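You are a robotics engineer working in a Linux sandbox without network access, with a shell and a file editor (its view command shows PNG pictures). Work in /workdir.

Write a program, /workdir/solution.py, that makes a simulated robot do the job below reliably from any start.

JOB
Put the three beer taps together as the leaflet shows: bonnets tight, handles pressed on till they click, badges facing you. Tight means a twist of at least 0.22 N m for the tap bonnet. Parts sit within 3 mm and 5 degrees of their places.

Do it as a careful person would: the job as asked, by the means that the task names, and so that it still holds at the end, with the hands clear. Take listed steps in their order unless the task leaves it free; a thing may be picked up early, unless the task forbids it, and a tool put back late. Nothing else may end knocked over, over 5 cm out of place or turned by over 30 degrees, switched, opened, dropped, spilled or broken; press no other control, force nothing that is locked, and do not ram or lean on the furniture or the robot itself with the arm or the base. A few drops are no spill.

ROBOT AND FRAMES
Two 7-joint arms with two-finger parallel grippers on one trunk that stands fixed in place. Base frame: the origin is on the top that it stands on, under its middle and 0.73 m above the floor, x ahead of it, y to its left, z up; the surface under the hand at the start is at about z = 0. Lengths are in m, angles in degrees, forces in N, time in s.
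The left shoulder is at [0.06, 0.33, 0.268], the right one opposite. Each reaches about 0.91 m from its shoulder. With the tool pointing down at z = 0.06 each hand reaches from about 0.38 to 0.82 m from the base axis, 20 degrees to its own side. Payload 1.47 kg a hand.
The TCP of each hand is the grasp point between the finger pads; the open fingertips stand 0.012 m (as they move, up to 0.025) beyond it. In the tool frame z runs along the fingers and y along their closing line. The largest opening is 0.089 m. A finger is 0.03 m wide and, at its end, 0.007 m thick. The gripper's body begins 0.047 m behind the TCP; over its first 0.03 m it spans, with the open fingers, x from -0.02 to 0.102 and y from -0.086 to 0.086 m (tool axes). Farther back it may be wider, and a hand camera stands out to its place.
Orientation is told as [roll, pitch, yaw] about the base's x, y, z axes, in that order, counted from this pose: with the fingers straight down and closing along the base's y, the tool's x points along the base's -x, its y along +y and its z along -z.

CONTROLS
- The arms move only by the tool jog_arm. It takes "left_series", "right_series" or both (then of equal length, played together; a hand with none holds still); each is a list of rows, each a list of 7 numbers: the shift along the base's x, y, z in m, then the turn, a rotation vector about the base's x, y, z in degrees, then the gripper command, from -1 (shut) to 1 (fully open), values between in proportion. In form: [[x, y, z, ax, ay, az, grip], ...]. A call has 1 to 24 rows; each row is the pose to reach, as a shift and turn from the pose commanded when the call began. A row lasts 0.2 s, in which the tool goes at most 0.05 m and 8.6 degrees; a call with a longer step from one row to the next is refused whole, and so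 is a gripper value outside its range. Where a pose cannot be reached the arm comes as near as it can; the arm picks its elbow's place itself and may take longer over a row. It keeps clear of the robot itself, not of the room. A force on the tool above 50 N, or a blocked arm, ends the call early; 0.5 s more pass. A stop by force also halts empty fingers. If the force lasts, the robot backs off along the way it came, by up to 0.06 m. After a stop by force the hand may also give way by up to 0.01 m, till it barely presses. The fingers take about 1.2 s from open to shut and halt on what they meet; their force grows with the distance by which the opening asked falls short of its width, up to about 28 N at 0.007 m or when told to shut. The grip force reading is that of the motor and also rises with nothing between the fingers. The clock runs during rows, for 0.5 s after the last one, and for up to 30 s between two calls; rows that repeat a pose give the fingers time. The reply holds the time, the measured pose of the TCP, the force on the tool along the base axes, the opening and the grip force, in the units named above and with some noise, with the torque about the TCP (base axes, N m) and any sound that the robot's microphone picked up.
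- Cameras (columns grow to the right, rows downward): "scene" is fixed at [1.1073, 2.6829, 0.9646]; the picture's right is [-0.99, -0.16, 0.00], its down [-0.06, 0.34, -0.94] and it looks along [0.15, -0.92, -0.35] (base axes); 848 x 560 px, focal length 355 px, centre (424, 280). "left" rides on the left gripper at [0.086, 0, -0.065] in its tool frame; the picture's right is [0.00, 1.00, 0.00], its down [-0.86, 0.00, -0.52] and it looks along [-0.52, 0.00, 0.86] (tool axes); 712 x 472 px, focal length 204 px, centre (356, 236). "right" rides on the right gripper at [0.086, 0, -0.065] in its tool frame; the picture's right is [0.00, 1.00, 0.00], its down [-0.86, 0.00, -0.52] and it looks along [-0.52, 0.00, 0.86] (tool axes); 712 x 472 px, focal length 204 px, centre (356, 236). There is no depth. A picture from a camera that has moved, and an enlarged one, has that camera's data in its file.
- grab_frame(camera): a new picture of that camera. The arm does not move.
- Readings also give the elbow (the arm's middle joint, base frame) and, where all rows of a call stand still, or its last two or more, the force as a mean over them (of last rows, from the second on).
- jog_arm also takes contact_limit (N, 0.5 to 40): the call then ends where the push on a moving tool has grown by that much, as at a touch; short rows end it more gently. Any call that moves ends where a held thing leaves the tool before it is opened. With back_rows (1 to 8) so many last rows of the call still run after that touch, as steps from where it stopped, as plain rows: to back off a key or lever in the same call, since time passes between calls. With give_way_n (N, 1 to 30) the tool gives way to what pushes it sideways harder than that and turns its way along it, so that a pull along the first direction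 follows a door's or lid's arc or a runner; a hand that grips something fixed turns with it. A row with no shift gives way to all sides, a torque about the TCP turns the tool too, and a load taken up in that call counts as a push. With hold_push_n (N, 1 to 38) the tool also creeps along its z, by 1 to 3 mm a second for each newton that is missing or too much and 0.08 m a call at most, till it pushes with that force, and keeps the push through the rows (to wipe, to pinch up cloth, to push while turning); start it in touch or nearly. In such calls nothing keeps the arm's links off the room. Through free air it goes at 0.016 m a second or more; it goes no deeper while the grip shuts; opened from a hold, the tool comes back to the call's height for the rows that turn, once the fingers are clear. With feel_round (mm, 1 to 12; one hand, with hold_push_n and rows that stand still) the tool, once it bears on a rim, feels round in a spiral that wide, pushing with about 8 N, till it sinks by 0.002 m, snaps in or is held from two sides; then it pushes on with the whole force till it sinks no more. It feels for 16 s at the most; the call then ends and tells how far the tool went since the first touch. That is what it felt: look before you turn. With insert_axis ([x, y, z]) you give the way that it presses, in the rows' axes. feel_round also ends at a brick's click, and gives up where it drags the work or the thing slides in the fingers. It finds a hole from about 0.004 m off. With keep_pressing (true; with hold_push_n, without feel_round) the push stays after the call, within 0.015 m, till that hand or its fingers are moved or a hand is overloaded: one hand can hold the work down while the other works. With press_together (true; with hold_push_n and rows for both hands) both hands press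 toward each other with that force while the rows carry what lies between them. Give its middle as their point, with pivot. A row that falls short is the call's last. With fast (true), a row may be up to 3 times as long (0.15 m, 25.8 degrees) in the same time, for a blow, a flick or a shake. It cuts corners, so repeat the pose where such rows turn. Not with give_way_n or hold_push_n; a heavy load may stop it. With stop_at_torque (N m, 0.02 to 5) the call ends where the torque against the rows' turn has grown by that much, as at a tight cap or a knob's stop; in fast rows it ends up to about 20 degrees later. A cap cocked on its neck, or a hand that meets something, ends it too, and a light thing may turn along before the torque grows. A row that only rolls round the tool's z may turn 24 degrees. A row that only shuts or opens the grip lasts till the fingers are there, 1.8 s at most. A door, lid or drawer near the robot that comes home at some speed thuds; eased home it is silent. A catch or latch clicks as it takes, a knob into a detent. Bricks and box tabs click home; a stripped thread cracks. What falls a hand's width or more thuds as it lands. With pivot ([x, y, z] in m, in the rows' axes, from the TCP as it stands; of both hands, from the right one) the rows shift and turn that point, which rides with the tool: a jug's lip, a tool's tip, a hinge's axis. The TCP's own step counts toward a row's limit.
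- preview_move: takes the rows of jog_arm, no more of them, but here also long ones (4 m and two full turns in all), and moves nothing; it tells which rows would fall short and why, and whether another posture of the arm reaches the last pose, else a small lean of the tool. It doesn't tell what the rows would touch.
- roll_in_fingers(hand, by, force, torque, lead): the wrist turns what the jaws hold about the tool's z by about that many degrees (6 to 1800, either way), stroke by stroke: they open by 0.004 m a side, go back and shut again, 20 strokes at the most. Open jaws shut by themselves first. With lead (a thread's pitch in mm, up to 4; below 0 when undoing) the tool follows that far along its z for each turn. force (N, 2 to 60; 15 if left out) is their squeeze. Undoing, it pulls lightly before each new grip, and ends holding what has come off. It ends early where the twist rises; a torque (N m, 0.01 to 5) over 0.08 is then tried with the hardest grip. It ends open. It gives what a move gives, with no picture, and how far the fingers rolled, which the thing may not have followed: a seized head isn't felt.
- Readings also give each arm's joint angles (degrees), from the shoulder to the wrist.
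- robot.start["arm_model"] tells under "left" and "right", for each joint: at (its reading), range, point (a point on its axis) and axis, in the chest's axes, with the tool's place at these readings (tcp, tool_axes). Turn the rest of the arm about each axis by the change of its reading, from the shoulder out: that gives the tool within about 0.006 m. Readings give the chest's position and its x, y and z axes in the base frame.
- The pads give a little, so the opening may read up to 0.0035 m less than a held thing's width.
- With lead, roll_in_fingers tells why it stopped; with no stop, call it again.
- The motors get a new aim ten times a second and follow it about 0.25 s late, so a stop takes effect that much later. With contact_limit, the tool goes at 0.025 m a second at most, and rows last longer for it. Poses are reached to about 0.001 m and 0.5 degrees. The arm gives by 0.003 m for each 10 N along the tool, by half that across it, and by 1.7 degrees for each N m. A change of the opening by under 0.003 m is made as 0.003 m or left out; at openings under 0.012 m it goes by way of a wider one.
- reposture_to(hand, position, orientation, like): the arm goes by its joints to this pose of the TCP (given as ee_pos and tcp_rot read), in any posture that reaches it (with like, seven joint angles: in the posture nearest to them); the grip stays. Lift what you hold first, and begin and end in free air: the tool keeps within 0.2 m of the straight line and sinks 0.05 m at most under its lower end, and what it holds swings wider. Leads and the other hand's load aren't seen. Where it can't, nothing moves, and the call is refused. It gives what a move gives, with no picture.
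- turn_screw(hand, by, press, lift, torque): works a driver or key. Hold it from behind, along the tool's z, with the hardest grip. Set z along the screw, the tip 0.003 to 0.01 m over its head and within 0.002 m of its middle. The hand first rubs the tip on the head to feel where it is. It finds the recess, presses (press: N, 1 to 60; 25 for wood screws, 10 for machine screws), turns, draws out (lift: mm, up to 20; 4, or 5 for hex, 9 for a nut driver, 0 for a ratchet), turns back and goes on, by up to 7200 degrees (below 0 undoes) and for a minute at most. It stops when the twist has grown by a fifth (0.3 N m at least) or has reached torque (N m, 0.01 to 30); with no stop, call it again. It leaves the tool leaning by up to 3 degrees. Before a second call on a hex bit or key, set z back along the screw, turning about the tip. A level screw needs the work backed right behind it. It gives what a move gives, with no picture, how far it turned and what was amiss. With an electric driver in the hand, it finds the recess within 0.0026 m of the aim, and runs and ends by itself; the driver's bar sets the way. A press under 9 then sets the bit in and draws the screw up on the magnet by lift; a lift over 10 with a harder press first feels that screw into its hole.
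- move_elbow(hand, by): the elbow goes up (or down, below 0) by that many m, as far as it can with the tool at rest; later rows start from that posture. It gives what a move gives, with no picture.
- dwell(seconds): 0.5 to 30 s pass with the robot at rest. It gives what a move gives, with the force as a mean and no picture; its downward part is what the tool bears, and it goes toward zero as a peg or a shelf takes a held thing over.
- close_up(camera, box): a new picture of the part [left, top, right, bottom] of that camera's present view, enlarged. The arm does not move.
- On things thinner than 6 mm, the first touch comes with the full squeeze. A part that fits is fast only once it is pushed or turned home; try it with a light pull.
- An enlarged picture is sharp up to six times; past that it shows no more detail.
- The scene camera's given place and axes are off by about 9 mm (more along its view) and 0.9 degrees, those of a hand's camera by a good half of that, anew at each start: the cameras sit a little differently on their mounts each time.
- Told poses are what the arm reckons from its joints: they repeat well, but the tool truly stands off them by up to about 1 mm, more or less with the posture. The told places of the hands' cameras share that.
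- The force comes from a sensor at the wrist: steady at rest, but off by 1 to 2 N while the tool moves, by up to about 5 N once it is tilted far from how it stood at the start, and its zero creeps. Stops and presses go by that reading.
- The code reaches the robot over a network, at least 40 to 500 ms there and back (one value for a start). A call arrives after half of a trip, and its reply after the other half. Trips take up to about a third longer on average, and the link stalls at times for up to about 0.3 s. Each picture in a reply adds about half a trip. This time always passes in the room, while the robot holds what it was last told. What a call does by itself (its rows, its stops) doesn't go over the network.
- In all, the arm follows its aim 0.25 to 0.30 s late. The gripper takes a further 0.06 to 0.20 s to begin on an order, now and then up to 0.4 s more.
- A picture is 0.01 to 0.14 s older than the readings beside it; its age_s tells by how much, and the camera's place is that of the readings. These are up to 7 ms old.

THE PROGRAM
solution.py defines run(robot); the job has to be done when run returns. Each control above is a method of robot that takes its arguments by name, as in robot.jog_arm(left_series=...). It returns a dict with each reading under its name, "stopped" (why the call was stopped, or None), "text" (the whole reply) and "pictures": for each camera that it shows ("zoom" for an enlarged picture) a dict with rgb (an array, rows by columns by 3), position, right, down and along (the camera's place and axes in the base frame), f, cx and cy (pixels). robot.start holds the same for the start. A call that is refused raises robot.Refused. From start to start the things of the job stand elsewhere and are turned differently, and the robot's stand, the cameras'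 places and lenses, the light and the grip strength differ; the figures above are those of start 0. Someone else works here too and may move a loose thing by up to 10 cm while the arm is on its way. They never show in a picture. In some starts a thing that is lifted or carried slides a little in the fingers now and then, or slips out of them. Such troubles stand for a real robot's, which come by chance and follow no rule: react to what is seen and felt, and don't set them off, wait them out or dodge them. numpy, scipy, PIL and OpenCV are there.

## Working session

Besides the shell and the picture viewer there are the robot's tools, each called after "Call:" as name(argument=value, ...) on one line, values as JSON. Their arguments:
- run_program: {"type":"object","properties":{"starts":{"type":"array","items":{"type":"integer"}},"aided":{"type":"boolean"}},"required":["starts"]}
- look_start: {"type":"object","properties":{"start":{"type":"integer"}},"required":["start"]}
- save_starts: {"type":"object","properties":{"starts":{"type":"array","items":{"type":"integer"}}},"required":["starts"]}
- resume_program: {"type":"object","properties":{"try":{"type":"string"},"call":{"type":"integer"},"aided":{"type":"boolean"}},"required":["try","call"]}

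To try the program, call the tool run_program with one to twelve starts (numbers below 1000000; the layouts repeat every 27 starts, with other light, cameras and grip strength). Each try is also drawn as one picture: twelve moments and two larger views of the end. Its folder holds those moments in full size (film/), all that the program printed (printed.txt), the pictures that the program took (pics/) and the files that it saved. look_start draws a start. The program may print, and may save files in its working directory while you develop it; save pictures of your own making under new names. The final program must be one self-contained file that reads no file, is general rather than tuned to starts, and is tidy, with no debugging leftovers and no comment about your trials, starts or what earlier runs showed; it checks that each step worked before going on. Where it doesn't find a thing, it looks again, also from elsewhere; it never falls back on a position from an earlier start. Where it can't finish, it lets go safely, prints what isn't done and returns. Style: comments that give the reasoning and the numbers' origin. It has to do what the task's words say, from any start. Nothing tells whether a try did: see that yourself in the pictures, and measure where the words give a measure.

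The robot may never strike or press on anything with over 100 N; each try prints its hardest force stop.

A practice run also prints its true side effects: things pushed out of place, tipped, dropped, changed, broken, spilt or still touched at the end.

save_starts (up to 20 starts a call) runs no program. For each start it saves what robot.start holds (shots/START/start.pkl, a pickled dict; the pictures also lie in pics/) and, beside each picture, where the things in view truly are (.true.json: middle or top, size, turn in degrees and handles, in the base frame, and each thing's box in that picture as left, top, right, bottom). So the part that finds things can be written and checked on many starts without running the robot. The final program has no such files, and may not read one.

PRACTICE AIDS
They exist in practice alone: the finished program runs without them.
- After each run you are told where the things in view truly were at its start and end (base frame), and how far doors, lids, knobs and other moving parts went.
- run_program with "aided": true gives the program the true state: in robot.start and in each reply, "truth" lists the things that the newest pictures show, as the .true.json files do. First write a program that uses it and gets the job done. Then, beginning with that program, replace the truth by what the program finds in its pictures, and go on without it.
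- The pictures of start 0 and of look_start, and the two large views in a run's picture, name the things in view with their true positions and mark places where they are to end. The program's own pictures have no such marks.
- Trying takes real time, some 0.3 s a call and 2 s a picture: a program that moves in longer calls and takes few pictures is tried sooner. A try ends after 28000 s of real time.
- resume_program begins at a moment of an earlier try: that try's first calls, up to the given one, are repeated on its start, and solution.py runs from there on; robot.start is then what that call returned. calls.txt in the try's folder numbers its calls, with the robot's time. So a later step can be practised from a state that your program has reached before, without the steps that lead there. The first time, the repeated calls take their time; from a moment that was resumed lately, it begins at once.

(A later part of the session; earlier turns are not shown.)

View /tmp/handles.png

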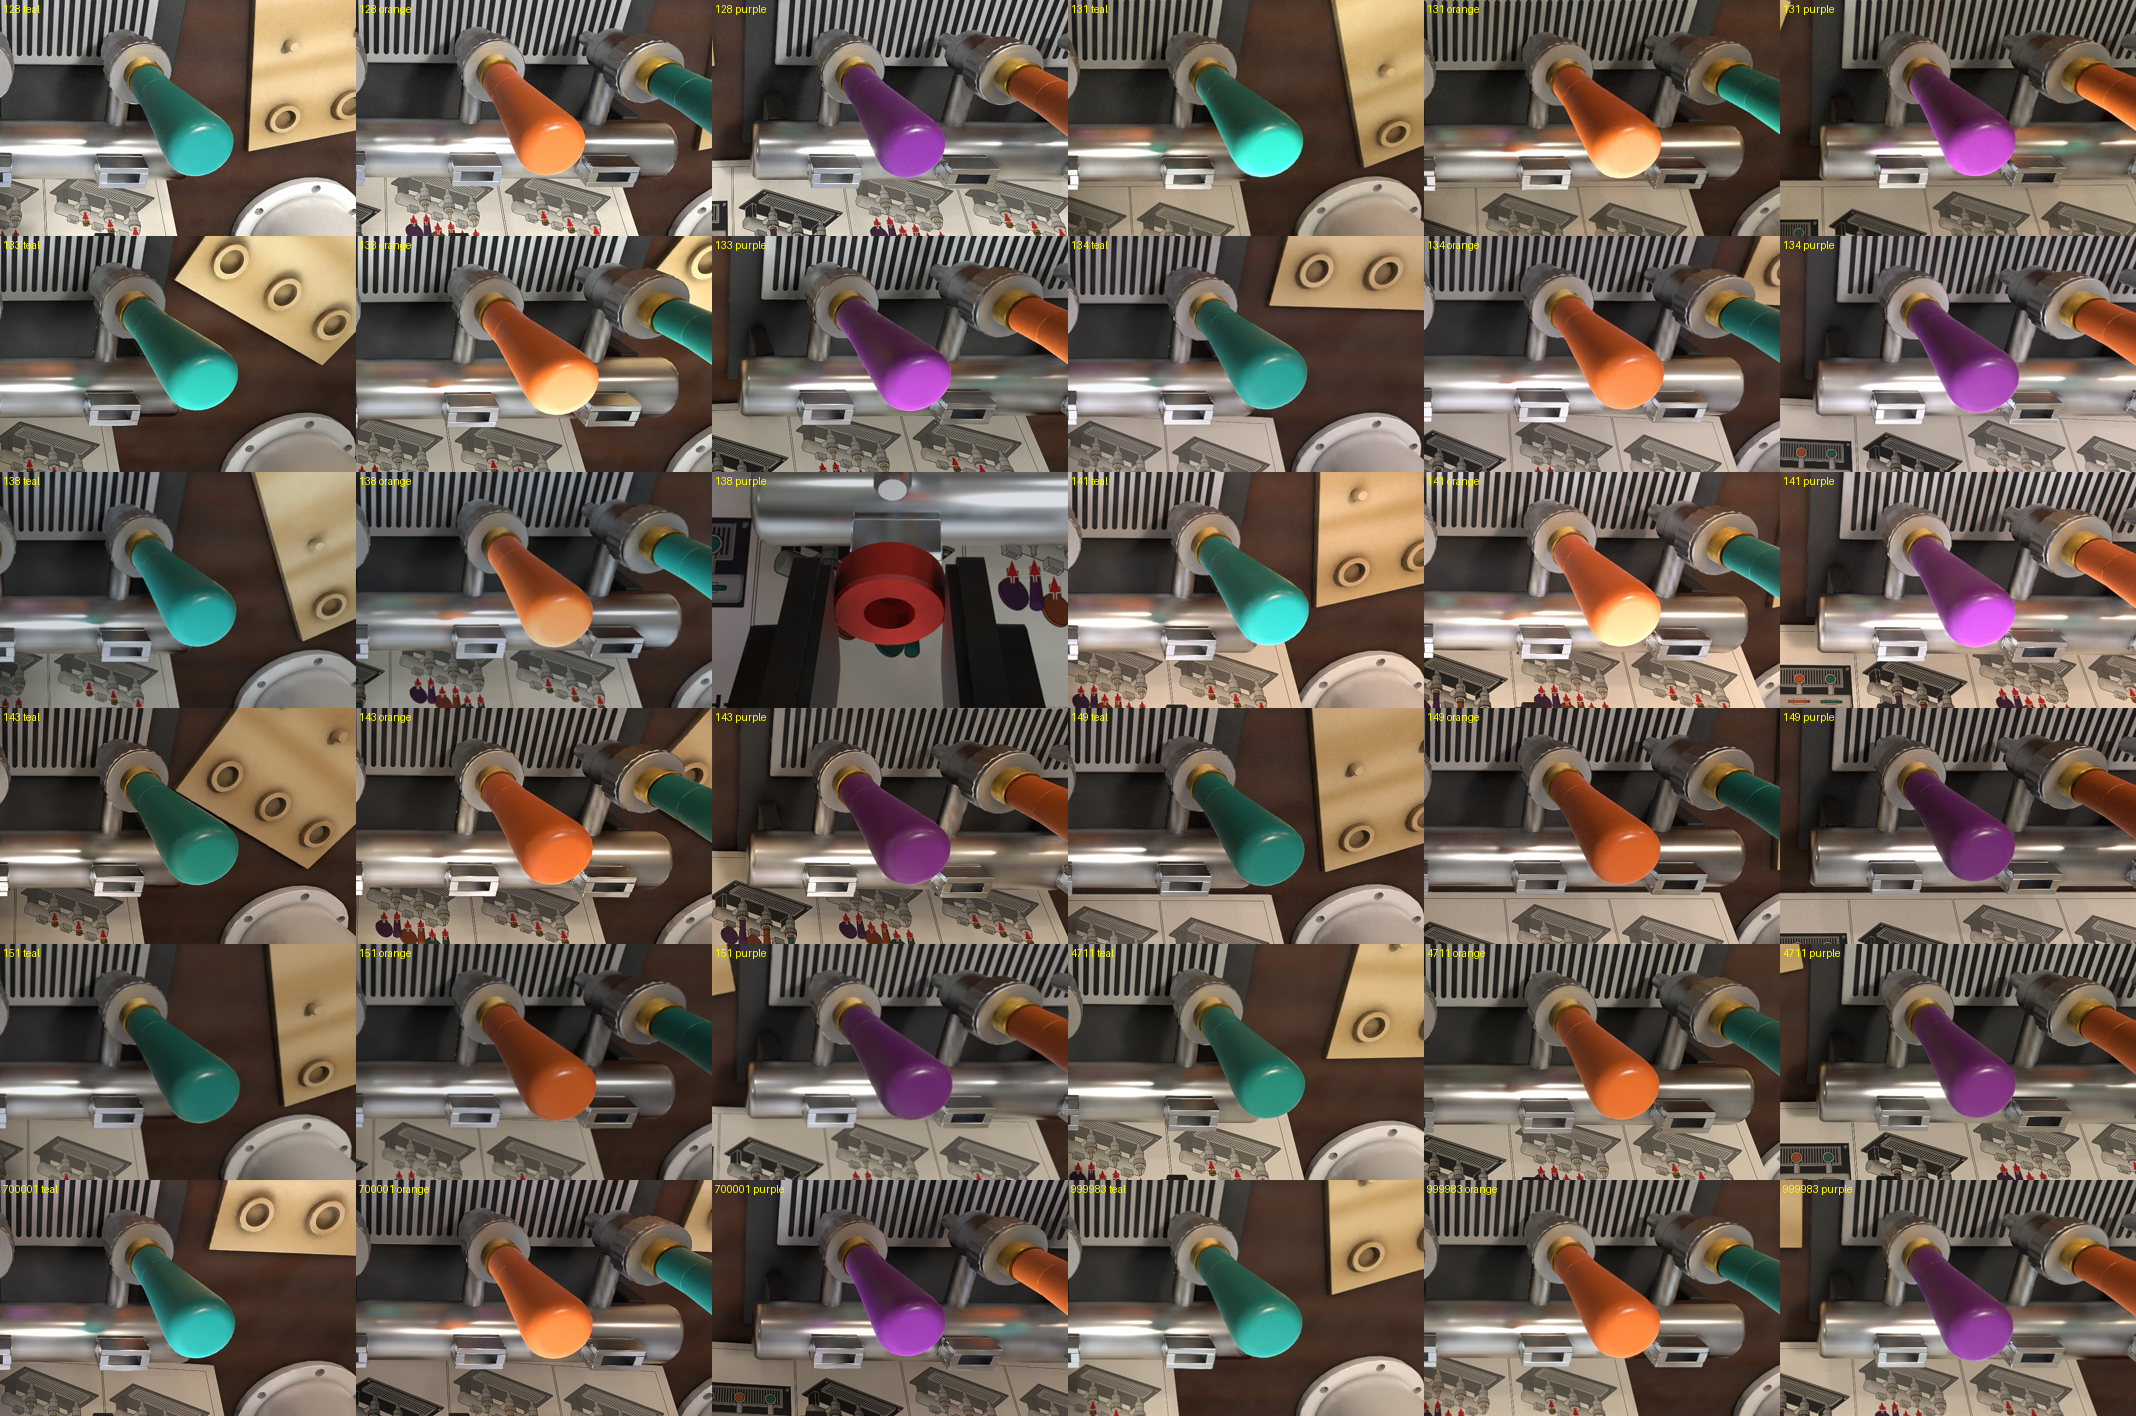

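```bash
cd /workdir; wc -l dev/src/*; grep -n "^def \|^class \|    def " solution.py | sed -n 1,220p
```

```text
    95 dev/src/0_head.py
   191 dev/src/1_shapes.py
   209 dev/src/2_vision.py
   350 dev/src/3_find.py
   308 dev/src/4_hand.py
   179 dev/src/5_space.py
   272 dev/src/6_plan.py
   751 dev/src/7_job.py
  2355 total
32:def turn(vector):
37:def turn_between(start, end):
42:def unit(v):
46:def norm(v):
50:def heading(v):
55:def wrapped(angle, near=0.0):
60:class Pose:
63:    def __init__(self, place, axes=np.eye(3)):
67:    def outer(self, points):
71:    def inner(self, points):
75:    def __matmul__(self, other):
78:    def inverse(self):
81:    def shifted(self, shift):
84:    def tilt(self):
92:def level_grid(middle, half, height, step):
98:def circle(radius, height, count):
105:def line(start, end, count):
112:def joined(curves):
120:class Turned:
128:    def __init__(self, outline, circles, brims=(), under=(), sides=(), bore=(0, 0)):
136:    def distance(self, points):
142:    def contains(self, points):
148:    def skin(self):
154:    def curves(self, eye):
172:    def edges(self, eye):
181:class Badge(Turned):
184:    def __init__(self, tab_shows):
194:    def distance(self, points):
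200:    def contains(self, points):
204:    def curves(self, eye):
214:class Socket:
217:    def __init__(self):
224:    def edges(self, _eye):
267:class Part:
270:    def __init__(self, kind, colour, pose):
274:    def middle(self):
277:    def fallen(self):
281:    def extent(self):
285:    def surface(self):
293:class Shot:
299:    def __init__(self, picture, mount, fingers=()):
312:    def correct(self, mount):
316:    def without_lines(self, pixels):
323:    def covered(self, things):
331:    def pixels(self, points):
335:    def rays(self, pixels):
339:    def scale(self, points):
343:    def shows(self, pixels, margin=3):
347:    def edges(self, shape, pose):
354:    def sample(image, pixels):
362:def find_mount(shots):
389:    def misses(x):
398:    def fitted(x):
409:def grain(image, faint):
417:def ring_scores(shots, grid, radii):
436:def peaks(grid, scores, apart, most):
446:def nearest_edges(shot, pixels, along, span):
464:def fit_edges(shots, shape, posed, spread, reaches):
483:        def misses(x):
488:        def softened(x):
524:def tint(rgb, colour):
538:def filled(shots, colour, points):
549:def contrast(image, inside, around):
555:def standing(shots, kind, colour, middle, half, floor):
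595:def refined(shots, kind, pose, reaches=ROUGH):
602:def leaning(shots, kind, pose, tilt, height=0.008):
607:    def posed(x):
614:def in_stand(shots, kind, pose, reaches, height=0.008):
630:def find_parts(shots, kind, colour, middle, half, floors):
648:def find_font(shots, middle, half):
663:def read_colours(shot, font):
690:def printed(shot, pose):
726:def changes(before, after, grid, known):
747:def stray_scores(before, after, grid, known, colour):
749:    def tinted(shots):
763:def flat_edges(shots, grid):
777:def resting_poses(shape, attitudes):
794:def find_fallen(shots, kind, spot, taken):
811:    def slid(pose):
822:    def fitted(start):
825:        def posed(x):
856:class Trouble(Exception):
860:class Blocked(Exception):
864:class Stance(Pose):
871:    def __init__(self, place, yaw, lean=0.0):
875:    def shifted(self, shift):
878:    def backed(self, distance):
883:    def posture(self):
909:    def path_to(self, goal, step, degrees):
916:def outward(place):
921:def comfortable(stance):
945:def fingertip(opening):
951:def hand_boxes(opening):
969:def corners(box):
973:def gap(points, boxes):
980:class Hand:
987:    def __init__(self, robot):
1001:    def call(self, control, **arguments):
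1007:    def take(self, reply):
1015:    def rows(self, stances):
1020:    def lost_hold(self):
1024:    def jog(self, stances, **options):
1044:    def move(self, goal, step=0.035, **options):
1055:    def go(self, goal, step=0.035):
1069:    def settle(self, goal):
1076:    def tare(self):
1080:    def push(self):
1083:    def press(self, lowest, most, home=-1.0):
1101:    def ease_off(self):
1105:    def feel_round(self, millimetres):
1113:    def untwist(self):
1125:    def reaches(self, stances):
1128:    def grip(self, opening):
1132:    def park_other(self):
1139:    def look(self, at=None, extent=None):
1158:def font_surface(font):
1180:def stand_surface(part):
1191:def clearance(stance, points, opening, held=None):
1212:def route(start, goal, points, opening, held):
1214:    def open_way(a, b, margin=MARGIN):
1220:    def exits(end):
1231:    def direct(a, b):
1248:class Space:
1251:    def __init__(self, hand):
1260:    def obstacles(self, *but):
1264:    def free(self, stance, points, margin=MARGIN):
1267:    def set_opening(self, opening):
1277:    def travel(self, goal):
1290:    def viewpoint(self, target, yaw, lean=0, distance=0.19, side=0.0, unhidden=False):
1311:    def stereo(self, target, extent, yaw, lean=0, distance=0.19):
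1321:    def look_round(self, target, extent):
1352:def upright_lean(held):
1357:def standing_grasps(space, part):
1404:class Pinch(collections.namedtuple('Pinch', 'on_faces width points')):
1408:    def opening(self):
1417:def round_axis(part):
1422:def upright_pinch(kind):
1426:def pinches(part):
1443:def squared_up(part, tool, pinch):
1453:def best_rest(held, doubt):
1476:def finger_places(part, frame, points, next_lean):
1485:    def spare(lean):
1506:def way_out(part, grasp, opening, points):
1526:def fallen_grasps(part, points, leans=range(-70, 41, 5)):
1564:def settled(part, rounds):
1576:def gets_on(part, swing, rounds, points):
1584:def resting_stances(space, held, way, spots, points):
1628:class Tap:
1629:    def __init__(self, name, rim, socket):
1636:    def mouth(self, kind):
1640:    def part(self, kind):
1647:class Job:
1648:    def __init__(self, robot):
1661:    def calibrate(self, shots):
1666:    def survey(self):
1693:    def measure_taps(self, font):
1715:    def read_leaflet(self, font):
1728:    def take_stock(self, shots, middle, half, floors):
1730:        def within(parts):
1745:    def stock(self, kind, colour):
1748:    def scan(self, middle):
1756:    def identify(self, kind, colour, spot):
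1770:    def likely_spots(self, colour):
1786:    def search(self, kind, colour):
1798:    def locate(self, kind, colour):
1830:    def measure(self, part):
1845:    def shows_print(self, pose, swing):
1852:    def find_front(self, badge):
1864:    def take(self, part, way, opening):
1894:    def pick(self, kind, colour):
1915:    def let_go(self, lowest):
1927:    def set_down(self, stance):
1931:    def plain_spots(self, near):
1944:    def plan_move(self, part, ways, spots):
1961:    def plan_turn(self, part):
1969:    def plan_room(self, part):
1971:        def apart(place):
1989:    def turn_over(self, part):
2016:    def measure_hold(self):
2024:        def posed(x):
2034:    def placing(self, foot):
2042:    def insert(self, mouth, seat):
2046:        def entered():
2070:    def place(self, tap, part):
2091:    def rise(self, tap, part):
2097:    def lower_onto(self, tap, part, stance, opening):
2108:    def screw(self, tap, undo=0):
2153:    def inspect(self, tap, part):
2182:    def push_home(self, tap, part, proud):
2192:    def straighten(self, tap, badge):
2204:    def put_right(self, tap, part, seen):
2219:    def regroup(self, part):
2236:    def mount(self, kind, tap):
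2282:    def put_back(self):
2287:    def work(self):
2299:    def finish(self):
2312:def run(robot):
```

```bash
cd /workdir; cat dev/off2.py dev/mounts.py /tmp/t131c.py; ls runs/*/mount.npy; ps aux | grep -c mounts; nproc
```

```text
import sys,glob,os,json,time
import numpy as np
from PIL import Image, ImageDraw
sys.dont_write_bytecode=True
exec(''.join(l for f in sorted(glob.glob('/workdir/dev/src/*.py')) for l in open(f) if not l.rstrip().endswith('#dbg')))
np.set_printoptions(precision=1,suppress=True,linewidth=200)
num=lambda f:int(os.path.basename(f).split('_')[0])
CAM=Pose([.086,0,-.065],np.array([[0,1,0],[-.857,0,-.515],[-.515,0,.857]]).T)
def pics(run): return {num(f):f for f in sorted(glob.glob(f'/workdir/runs/{run}/pics/*.png'),key=num) if num(f)>0}
def load(f,mount=Pose(np.zeros(3)),width=None):
    d=json.load(open(f[:-4]+'.json')); d['rgb']=np.array(Image.open(f).convert('RGB')); s=Shot(d,mount)
    if width is not None:
        tool=s.told@CAM.inverse(); s=Shot(d,mount,[tool.outer(corners(b)) for b in hand_boxes(width)[:6]])
    return s
def survey(run):
    P=pics(run); ns=sorted(P); wide=[n for n in ns if P[n].endswith('left.png')][:12]; near=[n for n in ns if P[n].endswith('zoom.png')][:6]
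    mount=find_mount([load(P[n]) for n in wide+near])
    return P,mount,[load(P[n],mount,.0889) for n in wide]
def say(p): return '%s tilt %.1f head %.0f'%(p.outer(.049*UP)*1000,p.tilt(),heading(p.axes[:,0]))
exec(open('/workdir/dev/off2.py').read())
import pickle
runs=sorted(os.path.basename(d) for d in glob.glob('/workdir/runs/03[2-7]_*'))[int(sys.argv[1])::2]
for r in runs:
    f=f'/workdir/runs/{r}/mount.npy'
    if not os.path.exists(f):
        P,m,w=survey(r); np.save(f,np.c_[m.axes,m.place])
print('done')
exec(open('/tmp/off2.py').read())
P,mount,wide=survey('037_start131')
def probe(sh,middle,half,floors):
    for col in COLOURS:
        for floor in floors:
            for pose,score in standing(sh,'badge',col,middle,half,floor):
                if score>.08:
                    p,s=in_stand(sh,'badge',pose,ROUGH,.049); print('  ',col,floor,say(pose),'score %.2f'%score,'->',say(p),'%.2f'%s,flush=True)
print('wide'); probe(wide,*WORK_AREA,[BOARD])
for ns,patch in (((46,48,52),PATCHES[0]),((74,76,78),PATCHES[3])):
    print(patch); probe([load(P[n],mount,.0889) for n in ns],np.array(patch),(.13,.13),(0,BOARD))
runs/032_start0/mount.npy
runs/032_start11/mount.npy
runs/032_start15/mount.npy
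runs/032_start28/mount.npy
runs/032_start29/mount.npy
runs/032_start31/mount.npy
runs/032_start33/mount.npy
runs/032_start35/mount.npy
runs/032_start39/mount.npy
runs/032_start41/mount.npy
runs/032_start43/mount.npy
runs/032_start7/mount.npy
runs/033_start19/mount.npy
runs/033_start28/mount.npy
runs/033_start29/mount.npy
runs/033_start31/mount.npy
runs/033_start39/mount.npy
runs/033_start41/mount.npy
runs/033_start7/mount.npy
runs/033_start71/mount.npy
runs/034_start19/mount.npy
runs/034_start28/mount.npy
runs/034_start31/mount.npy
runs/034_start55/mount.npy
runs/034_start66/mount.npy
runs/035_start100/mount.npy
runs/035_start81/mount.npy
runs/035_start83/mount.npy
runs/035_start86/mount.npy
runs/035_start90/mount.npy
runs/035_start91/mount.npy
runs/035_start92/mount.npy
runs/035_start94/mount.npy
runs/035_start96/mount.npy
runs/035_start99/mount.npy
runs/036_start112/mount.npy
3
2
```

```bash
cd /workdir; sed -n 500,725p solution.py
```

```text
# ------------------------------------------------------------------------------------------------

# Middle hue and half width in degrees, and the saturation from which the colour counts. They are
# the parts' own colours, widened for the cameras' colour cast.
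HUES = {'teal': (170, 30, 0.2), 'orange': (24, 17, 0.36), 'purple': (292, 30, 0.25),
        'red': (4, 11, 0.5), 'brass': (39, 12, 0.48)}

# The colours of the parts that are alike for all taps.
MATERIALS = {'piston': 'grey', 'seal': 'red', 'bonnet': 'grey', 'collar': 'brass'}

# Parts known by their ring-shaped top, with the radius of its hole.
RINGS = {'seal': 0.005, 'collar': 0.005, 'bonnet': 0.0053}

# Least score of a likely place, and least share of the edges, for a part to count as found. A
# real part shows 45 % of its edges and more (the rest mirror or melt into what is behind them).
LEAST_SCORE = {'piston': 0.12, 'seal': 0.2, 'collar': 0.2, 'bonnet': 0.3, 'handle': 0.2,
               'badge': 0.2}
LEAST_SUPPORT = 0.38

# How far to look for edges, step by step, when a place is known roughly and when it is known well.
ROUGH = 0.004, 0.002, 0.0012, 0.0007
FINE = 0.0015, 0.001, 0.0007


def tint(rgb, colour):
    """How much of this colour each pixel has, from 0 to 1."""
    hsv = cv2.cvtColor(rgb.reshape(1, -1, 3).astype(np.float32) / 255, cv2.COLOR_RGB2HSV)
    hue, saturation, value = np.moveaxis(hsv.reshape(rgb.shape), -1, 0)
    if colour == 'grey':
        return np.clip((0.35 - saturation) / 0.1, 0, 1)
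    middle, width, least = HUES[colour]
    off = abs(wrapped(hue - middle)) / width
    # The brown counter has the hue of orange, so orange must be vivid as well.
    vivid = saturation * value / (0.4 if colour == 'orange' else 0.12)
    return (np.clip(3 * (1 - off), 0, 1) * np.clip((saturation - least) / 0.12, 0, 1)
            * np.clip(vivid, 0, 1) ** 2)


def filled(shots, colour, points):
    """How surely each point lies inside a thing of this colour: all views must agree."""
    total, count = 0.0, 0.0
    for shot in shots:
        pixels = shot.pixels(points)
        shown = shot.shows(pixels)
        total = total + shown * np.log(0.1 + 0.9 * tint(shot.sample(shot.rgb, pixels), colour))
        count = count + shown
    return (count >= 2) * np.maximum(np.exp(total / np.maximum(count, 1)) - 0.1, 0) / 0.9


def contrast(image, inside, around):
    """Mean of an image under one mask less its mean under another, at every point."""
    kernel = inside / inside.sum() - around / around.sum()
    return cv2.filter2D(image.astype(np.float32), -1, kernel)


def standing(shots, kind, colour, middle, half, floor):
    """Likely poses of upright parts of a kind on a level surface, with their scores."""
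    shape = SHAPES[kind]
    if kind in RINGS:
        colour, hole = MATERIALS[kind], RINGS[kind]
        grid = level_grid(middle, half, floor + shape.height, 0.001)
        face = circle((hole + shape.radius) / 2, 0, 16)[0]
        tops = peaks(grid, ring_scores(shots, grid, (hole, shape.radius)), 0.02, 10)
        return [(Pose(top - shape.height * UP),
                 score * np.sqrt(filled(shots, colour, top + face).mean())) for top, score in tops]
    if kind == 'piston':
        # The end of the stem, right above the shoulder of the body.
        grid = level_grid(middle, half, floor, 0.001)
        scores = (ring_scores(shots, grid + shape.height * UP, (0.0035,))
                  + ring_scores(shots, grid + 0.0295 * UP, (shape.radius,))) / 2
        return [(Pose(foot), score) for foot, score in peaks(grid, scores, 0.01, 12)]
    # A handle and a badge share their colour. Cut level at the badge's middle and near the top,
    # the one is a disc and the other a bar, each with nothing round it.
    grid = level_grid(middle, half, floor, 0.002)
    x, y = np.mgrid[-24:25, -24:25] * 0.002
    waist, top = (filled(shots, colour, grid + z * UP) for z in (0.049, 0.074))
    if kind == 'handle':
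        r = np.hypot(x, y)
        scores = (contrast(waist, r < 0.009, (r > 0.016) & (r < 0.028))
                  + contrast(top, r < 0.011, (r > 0.014) & (r < 0.022))) / 2
        return [(Pose(foot), score) for foot, score in peaks(grid, scores, 0.05, 2)]
    found = []
    for yaw in range(-90, 90, 4):
        axes = turn(yaw * UP)
        deep, wide = (abs(x * axes[0, k] + y * axes[1, k]) for k in (0, 1))
        scores = 0.0
        for cut, half_width in ((waist, 0.028), (top, 0.015)):
            near = (deep < 0.014) & (wide < half_width + 0.012)
            apart = (deep > 0.007) | (wide > half_width + 0.003)
            scores = scores + contrast(cut, (deep < 0.004) & (wide < half_width), near & apart) / 2
        found += [(Pose(foot, axes), score) for foot, score in peaks(grid, scores, 0.05, 2)]
    found.sort(key=lambda f: -f[1])
    return found[:1] + [f for f in found if norm(f[0].place - found[0][0].place) > 0.05][:1]


def refined(shots, kind, pose, reaches=ROUGH):
    """An upright thing's pose fitted to its edges, and the share of them that is there."""
    return fit_edges(shots, SHAPES[kind],
                     lambda x: Pose(pose.place + x[:3], turn(x[3] * UP) @ pose.axes),
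                     [0.003, 0.003, 0.003, 4], reaches)


def leaning(shots, kind, pose, tilt, height=0.008):
    """Like refined, but a badge may lean by about tilt, about the middle of its slot or about its
    point at another height."""
    pivot = pose.outer(height * UP)

    def posed(x):
        swing = turn((tilt + x[3]) * pose.axes[:, 1] * (kind == 'badge'))
        return Pose(pivot + swing @ (pose.place - pivot) + x[:3], swing @ pose.axes)

    return fit_edges(shots, SHAPES[kind], posed, [0.002, 0.002, 0.003, 3], ROUGH)


def in_stand(shots, kind, pose, reaches, height=0.008):
    """Like refined; but a badge that has been knocked leans in its rack, by up to 12 degrees."""
    fit = refined(shots, kind, pose, reaches)
    if kind == 'badge' and fit[1] < 0.5:
        # Its two rims are so alike that the one is taken for the other from a start 4 mm off.
        fit = max((refined(shots, kind, pose @ Pose([shift, 0, 0], turn(swing * UP)), reaches)
                   for shift in (0, -0.004, 0.004) for swing in (0, -7, 7)), key=lambda fit: fit[1])
    if kind == 'badge':
        other = max((leaning(shots, kind, pose, tilt, height) for tilt in (-11, -6, 6, 11)),
                    key=lambda fit: fit[1])
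        # With one more number to fit, a lean always does a little better.
        if other[1] > fit[1] + 0.05:
            return other
    return fit


def find_parts(shots, kind, colour, middle, half, floors):
    """The upright parts of a kind in an area: one of each colour, else up to three."""
    found = []
    for floor in floors:
        for pose, score in standing(shots, kind, colour, middle, half, floor):
            if score > LEAST_SCORE[kind]:
                # It is the disc that was seen of a badge, not its foot.
                pose, support = in_stand(shots, kind, pose, ROUGH if colour else FINE,
                                         SHAPES['badge'].middle)
                if support > LEAST_SUPPORT and abs(pose.place[2] - floor) < 0.005:
                    found.append((support * score, pose))
    parts = []
    for _, pose in sorted(found, key=lambda f: -f[0]):
        if all(norm(pose.place - part.pose.place) > 0.012 for part in parts):
            parts.append(Part(kind, colour, pose))
    return parts[:1 if colour else 3]


def find_font(shots, middle, half):
    """The font's pose, from three rims in a row with sockets behind them, or None."""
    grid = level_grid(middle, half, RIM, 0.001)
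    rings = peaks(grid, ring_scores(shots, grid, (0.0137, 0.0084)), 0.03, 6)
    options = []
    for left, centre, right in itertools.permutations([p for p, s in rings if s > 0.25], 3):
        if abs(norm(right - left) - 2 * PITCH) < 0.004 and norm(left + right - 2 * centre) < 0.005:
            across = unit(right - left)
            font = Pose((left + centre + right) / 3 - RIM * UP,
                        np.c_[np.cross(across, UP), across, UP])
            sockets = [font @ Pose([-SOCKET_BACK, y, SOCKET_TOP]) for y in (-PITCH, 0, PITCH)]
            options.append((sum(refined(shots, 'socket', s, FINE)[1] for s in sockets), font))
    return max(options, key=lambda o: o[0])[1] if options else None


def read_colours(shot, font):
    """The taps' colours from left to right as the leaflet's drawings show them, or None."""
    # The leaflet lies in shade, so ink is judged against the paper and at an even brightness.
    soft = cv2.GaussianBlur(shot.rgb.astype(np.float32), (0, 0), 0.8)
    height, width = soft.shape[:2]
    ink = soft / np.percentile(soft[height // 3:, width // 4:-width // 4], 70, axis=(0, 1))
    light = ink.max(axis=2)
    even = 200 * ink / (light[..., None] + 0.05)
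    blobs = {}
    for colour in COLOURS:
        mask = (tint(even, colour) > 0.5) & (light > 0.12)
        _, _, stats, centres = cv2.connectedComponentsWithStats(mask.astype(np.uint8))
        blobs[colour] = [(c, area) for c, area in zip(centres, stats[:, 4]) if 15 < area < 4000]
    left, right = shot.pixels(font.outer([[-0.15, -0.1, 0.05], [-0.15, 0.1, 0.05]]))
    votes = {}
    # A drawing of the taps has three blobs of like size, evenly spaced in a row behind the font.
    for order in itertools.permutations(COLOURS):
        for trio in itertools.product(*(blobs[colour] for colour in order)):
            (a, b, c), areas = zip(*trio)
            span = norm(c - a)
            if (max(areas) < 2 * min(areas) and span < 12 * np.sqrt(min(areas))
                    and (c - a) @ unit(right - left) > 0.8 * span
                    and norm(a + c - 2 * b) < 0.2 * span and (shot.rays(b) @ font.axes)[0] < 0):
                votes[order] = votes.get(order, 0) + min(areas)
    return max(votes, key=votes.get) if votes else None


def printed(shot, pose):
    """Whether the face of a badge on its x side bears the print.

    The print has a thin white ring near the rim, over 20 grey levels lighter than the ground on
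    either side of it; the back is plain to within the picture's grain.
    """
    rings = [circle(r, 0.004, 60)[0][:, [2, 0, 1]] + SHAPES['badge'].middle * UP
             for r in np.arange(0.023, 0.0286, 0.0003)]
    pixels = shot.pixels(pose.outer(rings))
    light = shot.sample(shot.rgb, pixels).min(axis=2).astype(float)
    light = light[:, shot.shows(pixels).all(axis=0)]
    ridge = light[4:-4] - np.maximum(light[:-8], light[8:])
    return light.shape[1] >= 15 and np.median(ridge.max(axis=0)) > 8


# ------------------------------------------------------------------------------------------------
# Finding a part that has fallen or been moved
# ------------------------------------------------------------------------------------------------

# The ways in which a part may rest, as its tilt and its roll about its own axis: first on a level
# floor, then leaning on something. A lying handle rests on its foot and on its thick end, 3 degrees
# off level.
ATTITUDES = {
    'piston': ([(0, 0), (90, 0)], [(tilt, 0) for tilt in (20, 38, 56, 74, 106, 122)]),
    'seal': ([(0, 0), (90, 0)], [(22, 0), (45, 0), (68, 0)]),
    'bonnet': ([(0, 0), (90, 0), (180, 0)], [(tilt, 0) for tilt in (22, 45, 68, 112, 135, 158)]),
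    'collar': ([(0, 0), (90, 0)], [(22, 0), (45, 0), (68, 0)]),
    'handle': ([(0, 0), (87, 0)], [(tilt, 0) for tilt in (20, 38, 56, 72, 102, 118)]),
    'badge': ([(0, 0), (90, 0)],
              [*itertools.product((75, 90, 105), (-16, 0, 16)), (55, 0), (125, 0)]),
}

# With all poses free to try, other things show up to half of a part's edges by chance.
SURE_SUPPORT = 0.58
```

```bash
cd /workdir; sed -n 1612,1915p solution.py
```

```text
COUNTER = (0.32, 0.56), (0.18, 0.56)
# Middles of the patches in which the work area is looked at from closer by.
PATCHES = [(x, y) for x in (0.4, 0.28) for y in (0.6, 0.87, 0.33)]

# Views (x, y, z, yaw, lean) over the work area from above all that stands there. They differ in
# yaw as much as in place, which the calibration needs. The second lot is taken only if the first
# does not show the font.
VIEWS = ([(0.33, 0.72, 0.33, -10, 0), (0.3, 0.55, 0.3, -90, 0), (0.3, 0.4, 0.27, -170, 12),
          (0.4, 0.35, 0.3, -180, 0), (0.4, 0.6, 0.3, -180, 15), (0.27, 0.64, 0.3, -180, -10),
          (0.4, 0.8, 0.3, -180, 0), (0.27, 0.88, 0.27, -180, 0), (0.3, 0.8, 0.3, -240, 0)],
         [(0.3, 0.75, 0.28, -150, 0), (0.3, 0.62, 0.28, -210, 0), (0.33, 0.5, 0.28, -150, 0)])

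FULL_PUSH = 39  # push fits take up to about 35 N; at 50 N the arm stops by itself
TIGHT = 0.3     # N m: the 0.22 asked for, with room for the error of the reading


class Tap:
    def __init__(self, name, rim, socket):
        self.name, self.rim, self.socket = name, rim, socket
        self.stem = rim + STEM_TOP * UP
        self.colour = None
        self.to_do = list(FITS)
        self.parts = {}

    def mouth(self, kind):
        """Where the foot of a part of this kind first meets the tap."""
        return {'piston': self.rim, 'badge': self.socket.place}.get(kind, self.stem)

    def part(self, kind):
        """The part of this kind as it sits when it is home."""
        foot = np.r_[self.mouth(kind)[:2], self.rim[2] + FITS[kind].seat]
        colour = self.colour if kind in ('handle', 'badge') else None
        return self.parts.setdefault(kind, Part(kind, colour, Pose(foot, self.socket.axes)))


class Job:
    def __init__(self, robot):
        self.hand = Hand(robot)
        self.space = Space(self.hand)
        self.taps = []
        self.front = 0.0        # the yaw that has the camera in front of the font
        self.views = []         # the wide views: stances, with the pictures first taken from them
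        self.latest = []        # the newest pictures from these stances
        self.gone = []          # parts as they stood in those first pictures
        self.missing = None     # a part that has gone astray and is yet to be searched for
        self.taken_at = None    # the grasp with which the held part was taken

    # ---- the first look ----

    def calibrate(self, shots):
        self.hand.mount = find_mount(shots)
        for shot in shots:
            shot.correct(self.hand.mount)

    def survey(self):
        """Calibrate the camera, and find the font, the parts and the taps' colours."""
        hand = self.hand
        for views in VIEWS:
            for *place, yaw, lean in views:
                hand.untwist()
                hand.go(Stance(place, yaw, lean), 0.045)
                self.views.append((hand.stance, hand.look()))
            self.latest = [shot for _, shot in self.views]
            self.calibrate(self.latest)
            font = find_font(self.latest, *WORK_AREA)
            if font:
                break
        else:
            raise Trouble('the font was not found')
        self.space.fixed = font_surface(font)
        self.front = wrapped(heading(font.axes[:, 0]) - 180, outward(font.place))
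        self.take_stock(self.latest + self.measure_taps(font), *WORK_AREA, [BOARD])
        for patch in PATCHES:
            # What has been overlooked would be in the hand's way.
            if len(self.space.loose) < len(FITS) * len(self.taps):
                self.scan(patch)
        self.space.fixed = np.vstack([self.space.fixed, *map(stand_surface, self.space.loose)])
        grid = level_grid(*COUNTER, BOARD, 0.003)
        self.space.edges = grid[flat_edges(self.latest, grid)]
        self.read_leaflet(font)

    def measure_taps(self, font):
        """Measure rims and sockets from close by; gives the wide pictures taken on the way."""
        hand = self.hand
        near, wide = [], []
        # The same yaws as in placing, so that what is left of the camera's error is the same too.
        for x, y, z, swing, lean in ((-0.03, 0.05, 0.2, -60, 0), (-0.02, 0.06, 0.2, 0, 0),
                                     (-0.02, -0.06, 0.2, 0, 0), (0.08, 0, 0.2, 0, 20),
                                     (-0.03, -0.05, 0.22, 90, 0), (-0.1, 0, 0.23, 90, 0)):
            self.space.travel(Stance(font.outer([x, y, z]), self.front + swing, lean))
            near.append((swing, hand.look(font.outer([-SOCKET_BACK / 2, 0, RIM]), 0.11)))
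            if swing == 0:
                wide.append(hand.look())
        self.calibrate(self.latest + wide + [shot for _, shot in near])
        for name, y in (('left', -PITCH), ('middle', 0), ('right', PITCH)):
            rim, _ = refined([shot for swing, shot in near if swing == 0], 'rim',
                             font @ Pose([0, y, RIM]))
            socket = Pose(rim.place + font.axes @ [-SOCKET_BACK, 0, SOCKET_TOP - RIM], font.axes)
            socket, _ = refined([shot for swing, shot in near if swing >= 0], 'socket', socket,
                                FINE)
            self.taps.append(Tap(name, rim.place, Pose(socket.place, font.axes)))
        return wide

    def read_leaflet(self, font):
        """Read the taps' colours, looking over the font from one place after another."""
        for x, y, lean in ((-0.07, 0.06, 15), (-0.08, 0.13, 10), (-0.04, 0, 25),
                           (-0.06, -0.05, 15)):
            with contextlib.suppress(Trouble):
                self.space.travel(Stance(font.outer([x, y, 0.24]), self.front, lean))
                shot = self.hand.look(font.outer([-0.17, y + 0.02, 0.07]), 0.1)
                colours = read_colours(shot, font)
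                if colours:
                    for tap, colour in zip(self.taps, colours):
                        tap.colour = colour
                    return

    def take_stock(self, shots, middle, half, floors):
        """Replace what was known of the upright parts in an area by what the pictures show."""
        def within(parts):
            return [part for part in parts
                    if not part.fallen() and (abs(part.pose.place[:2] - middle) < half).all()]

        for kind in FITS:
            for colour in COLOURS if kind in ('handle', 'badge') else [None]:
                old = within(self.stock(kind, colour))
                new = within(find_parts(shots, kind, colour, middle, half, floors))
                # While one is unaccounted for, those that were not seen again are kept clear of.
                stale = [part for part in old if len(new) >= len(old)
                         or any(norm(part.middle() - other.middle()) < 0.012 for other in new)]
                self.space.loose = [part for part in self.space.loose if part not in stale] + new

    # ---- finding a part ----

    def stock(self, kind, colour):
        return [part for part in self.space.loose if (part.kind, part.colour) == (kind, colour)]

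    def scan(self, middle):
        """Take stock anew within 0.13 m of a point: a thing may have been moved by 0.1 m."""
        target, shots = np.r_[middle[:2], 0.03], []
        for swing, side in ((40, 0.06), (0, 0), (-40, -0.06)):
            self.space.travel(self.space.viewpoint(target, outward(target) + swing, 0, 0.26, side))
            shots.append(self.hand.look(target, 0.19))
        self.take_stock(shots, target[:2], (0.13, 0.13), (0, BOARD))

    def identify(self, kind, colour, spot):
        """Look closely for a part that rests in any way at a spot; gives it and its support."""
        shots = self.space.look_round(spot, 0.035 + 0.5 * SHAPES[kind].height)
        if len(shots) < 2:
            return None, 0.0
        known = [part.middle() for part in self.space.loose if part.kind == kind]
        pose, support = find_fallen(shots, kind, spot, known)
        part = Part(kind, colour, pose)
        # Steel mirrors what is round it, so its colour tells nothing; brass in shade shows little.
        hue, inside = colour or MATERIALS[kind], (part.surface() + part.middle()) / 2
        coloured = 1.0 if hue == 'grey' else filled(shots, hue, inside).mean()
        new = all(norm(other.middle() - part.middle()) > 0.012 for other in self.space.loose)
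        return part, support * (new and coloured > 0.08)

    def likely_spots(self, colour):
        """Where a stray part was last known, then where the counter has changed since the start."""
        hints = [part.middle() for part in self.space.unsure]
        yield from hints
        self.space.set_opening(FULL_OPENING)
        self.latest = []
        for stance, _ in self.views:
            self.space.travel(stance)
            self.latest.append(self.hand.look())
        grid = level_grid(*COUNTER, 0.014, 0.002)
        first = [shot for _, shot in self.views]
        known = [part.surface() for part in self.gone + self.space.mounted]
        for spot, _ in peaks(grid, stray_scores(first, self.latest, grid, known, colour), 0.04, 7):
            if all(norm((spot - hint)[:2]) > 0.012 for hint in hints):
                yield spot

    def search(self, kind, colour):
        """Look for a stray part till it is found for sure; else take the best that was seen."""
        best, least = None, 0.46
        for spot in self.likely_spots(colour or MATERIALS[kind]):
            part, support = self.identify(kind, colour, spot)
            if support > least:
                best, least = part, support
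            if support > SURE_SUPPORT:
                break
        self.space.loose += [best] * (best is not None)
        self.missing, self.space.unsure = None, []

    def locate(self, kind, colour):
        """A loose part of this kind, stood up if need be and measured from close by, or None."""
        patches, searched, stuck = list(PATCHES), False, []
        for _ in range(24):
            known = self.stock(kind, colour)
            within_reach = [part for part in known if part not in stuck]
            if self.missing:
                searched |= self.missing.kind == kind
                self.search(self.missing.kind, self.missing.colour)
            elif within_reach:
                # A fallen part first; else the furthest, which leaves room for the near ones.
                part = max(within_reach,
                           key=lambda p: (p.fallen(), norm(p.pose.place[:2] - SHOULDER[:2])))
                if part.fallen() or not standing_grasps(self.space, part):
                    stuck += [part] * (not self.turn_over(part))
                elif not self.measure(part):
                    self.space.loose.remove(part)
                    self.space.unsure = [part]
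                    self.gone.append(part)
                    self.scan(part.pose.place)
                    if len(self.stock(kind, colour)) < len(known):
                        self.missing = part
                    else:
                        self.space.unsure = []
                elif not part.fallen():
                    return part
            elif patches and not known:
                self.scan(patches.pop(0))
            elif not (known or searched):
                self.missing = Part(kind, colour, None)
        return None

    def measure(self, part):
        """Measure an upright part from the side from which it is taken; False if it has gone."""
        grasp = standing_grasps(self.space, part)[0]
        shots = self.space.stereo(part.middle(), part.extent() + 0.008, grasp.yaw, grasp.lean)
        upright = Pose(part.pose.place, turn(heading(part.pose.axes[:, 0]) * UP))
        pose, support = in_stand(shots, part.kind, upright, ROUGH)
        if support < LEAST_SUPPORT or norm(pose.place - part.pose.place) > 0.008:
            return False
        part.pose = pose
        if part.kind == 'bonnet':
            # From further off, one that is upside down looks much the same.
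            flipped = refined(shots, 'bonnet', pose @ Pose(part.shape.height * UP, FINGERS_DOWN))
            part.pose = flipped[0] if flipped[1] > support else pose
        return True

    def shows_print(self, pose, swing):
        """Look at the x side of an upright badge, from swing degrees off its axis."""
        middle = pose.outer(SHAPES['badge'].middle * UP)
        yaw = wrapped(heading(pose.axes[:, 0]) + 180 + swing, outward(middle))
        self.space.travel(self.space.viewpoint(middle, yaw, 20, 0.17))
        return printed(self.hand.look(middle, 0.045), pose)

    def find_front(self, badge):
        """Turn a badge's frame so that its x is the way that the print faces."""
        back = badge.pose @ HALF_TURN
        for pose, swing in ((badge.pose, 0), (back, 50), (badge.pose, 40), (back, -50)):
            with contextlib.suppress(Trouble):
                if self.shows_print(pose, swing):
                    badge.pose = pose
                    return
        raise Trouble('the print on the badge was not seen')

    # ---- taking and setting down ----

    def take(self, part, way, opening):
        """Close the fingers on a loose part."""
        hand, space, grasp = self.hand, self.space, way.grasp
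        above = grasp.shifted(way.out)
        space.set_opening(opening)
        space.travel(above)
        # Someone may have moved it since it was measured.
        pose, support = fit_edges([hand.look(part.middle(), part.extent())], part.shape,
                                  lambda x: part.pose.shifted([*x, 0]), [0.002] * 2,
                                  (0.003, 0.0015, 0.001))
        if support < 0.25 or norm(pose.place - part.pose.place) > 0.004:
            raise Trouble(f'the {part.kind} is no longer where it was')
        if hand.move(grasp.shifted(0.002 * UP), contact_limit=4):
            space.felt += [hand.pose.outer([x, y * (opening + 0.007), fingertip(opening)])
                           for x in (-0.012, 0, 0.012) for y in (-0.5, 0.5)]
            hand.go(above, 0.01)
            raise Trouble(f'the fingers met something on their way to the {part.kind}')
        hand.settle(grasp)
        held = squared_up(part, hand.pose, way.pinch)
        # The rubber seal gets less than the full squeeze, so that it stays round.
        hand.grip(way.pinch.width - 0.005 if part.kind == 'seal' else 0)
        if abs(hand.width - way.pinch.width) > 0.003:
            hand.grip(opening)
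            hand.go(above, 0.01)
            raise Trouble(f'the fingers did not close on the {part.kind}')
        space.held = held
        space.loose.remove(part)
        self.gone.append(part)
        self.taken_at, hand.holds = grasp, hand.width

    def pick(self, kind, colour):
        """Take a part of this kind, upright; gives whether there was one to be had."""
        hand, fit = self.hand, FITS[kind]
        self.space.set_opening(fit.opening)
        part = self.locate(kind, colour)
        if part is None:
            return False
        if kind == 'badge':
            self.find_front(part)
        # The fingers come down over its foot, and open as much wider as its top leans aside.
        opening = fit.opening + 2 * part.shape.height * np.sin(np.radians(part.pose.tilt()))
        for grasp in standing_grasps(self.space, part)[:8]:
            # The approach starts where the fingertips are 0.018 m short of the part.
            back = fingertip(fit.width) - grasp.inner(part.surface())[:, 2].min() + 0.018
            if hand.reaches([grasp.backed(back), grasp]):
                self.take(part, Way(grasp, upright_pinch(kind), -back * grasp.axes[:, 2]), opening)
                # Slowly and straight up, till it is off its peg or out of its ring.
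                hand.go(grasp.shifted(0.03 * UP), 0.006)
                return True
        raise Trouble(f'the {kind} cannot be reached')

    def let_go(self, lowest):
```

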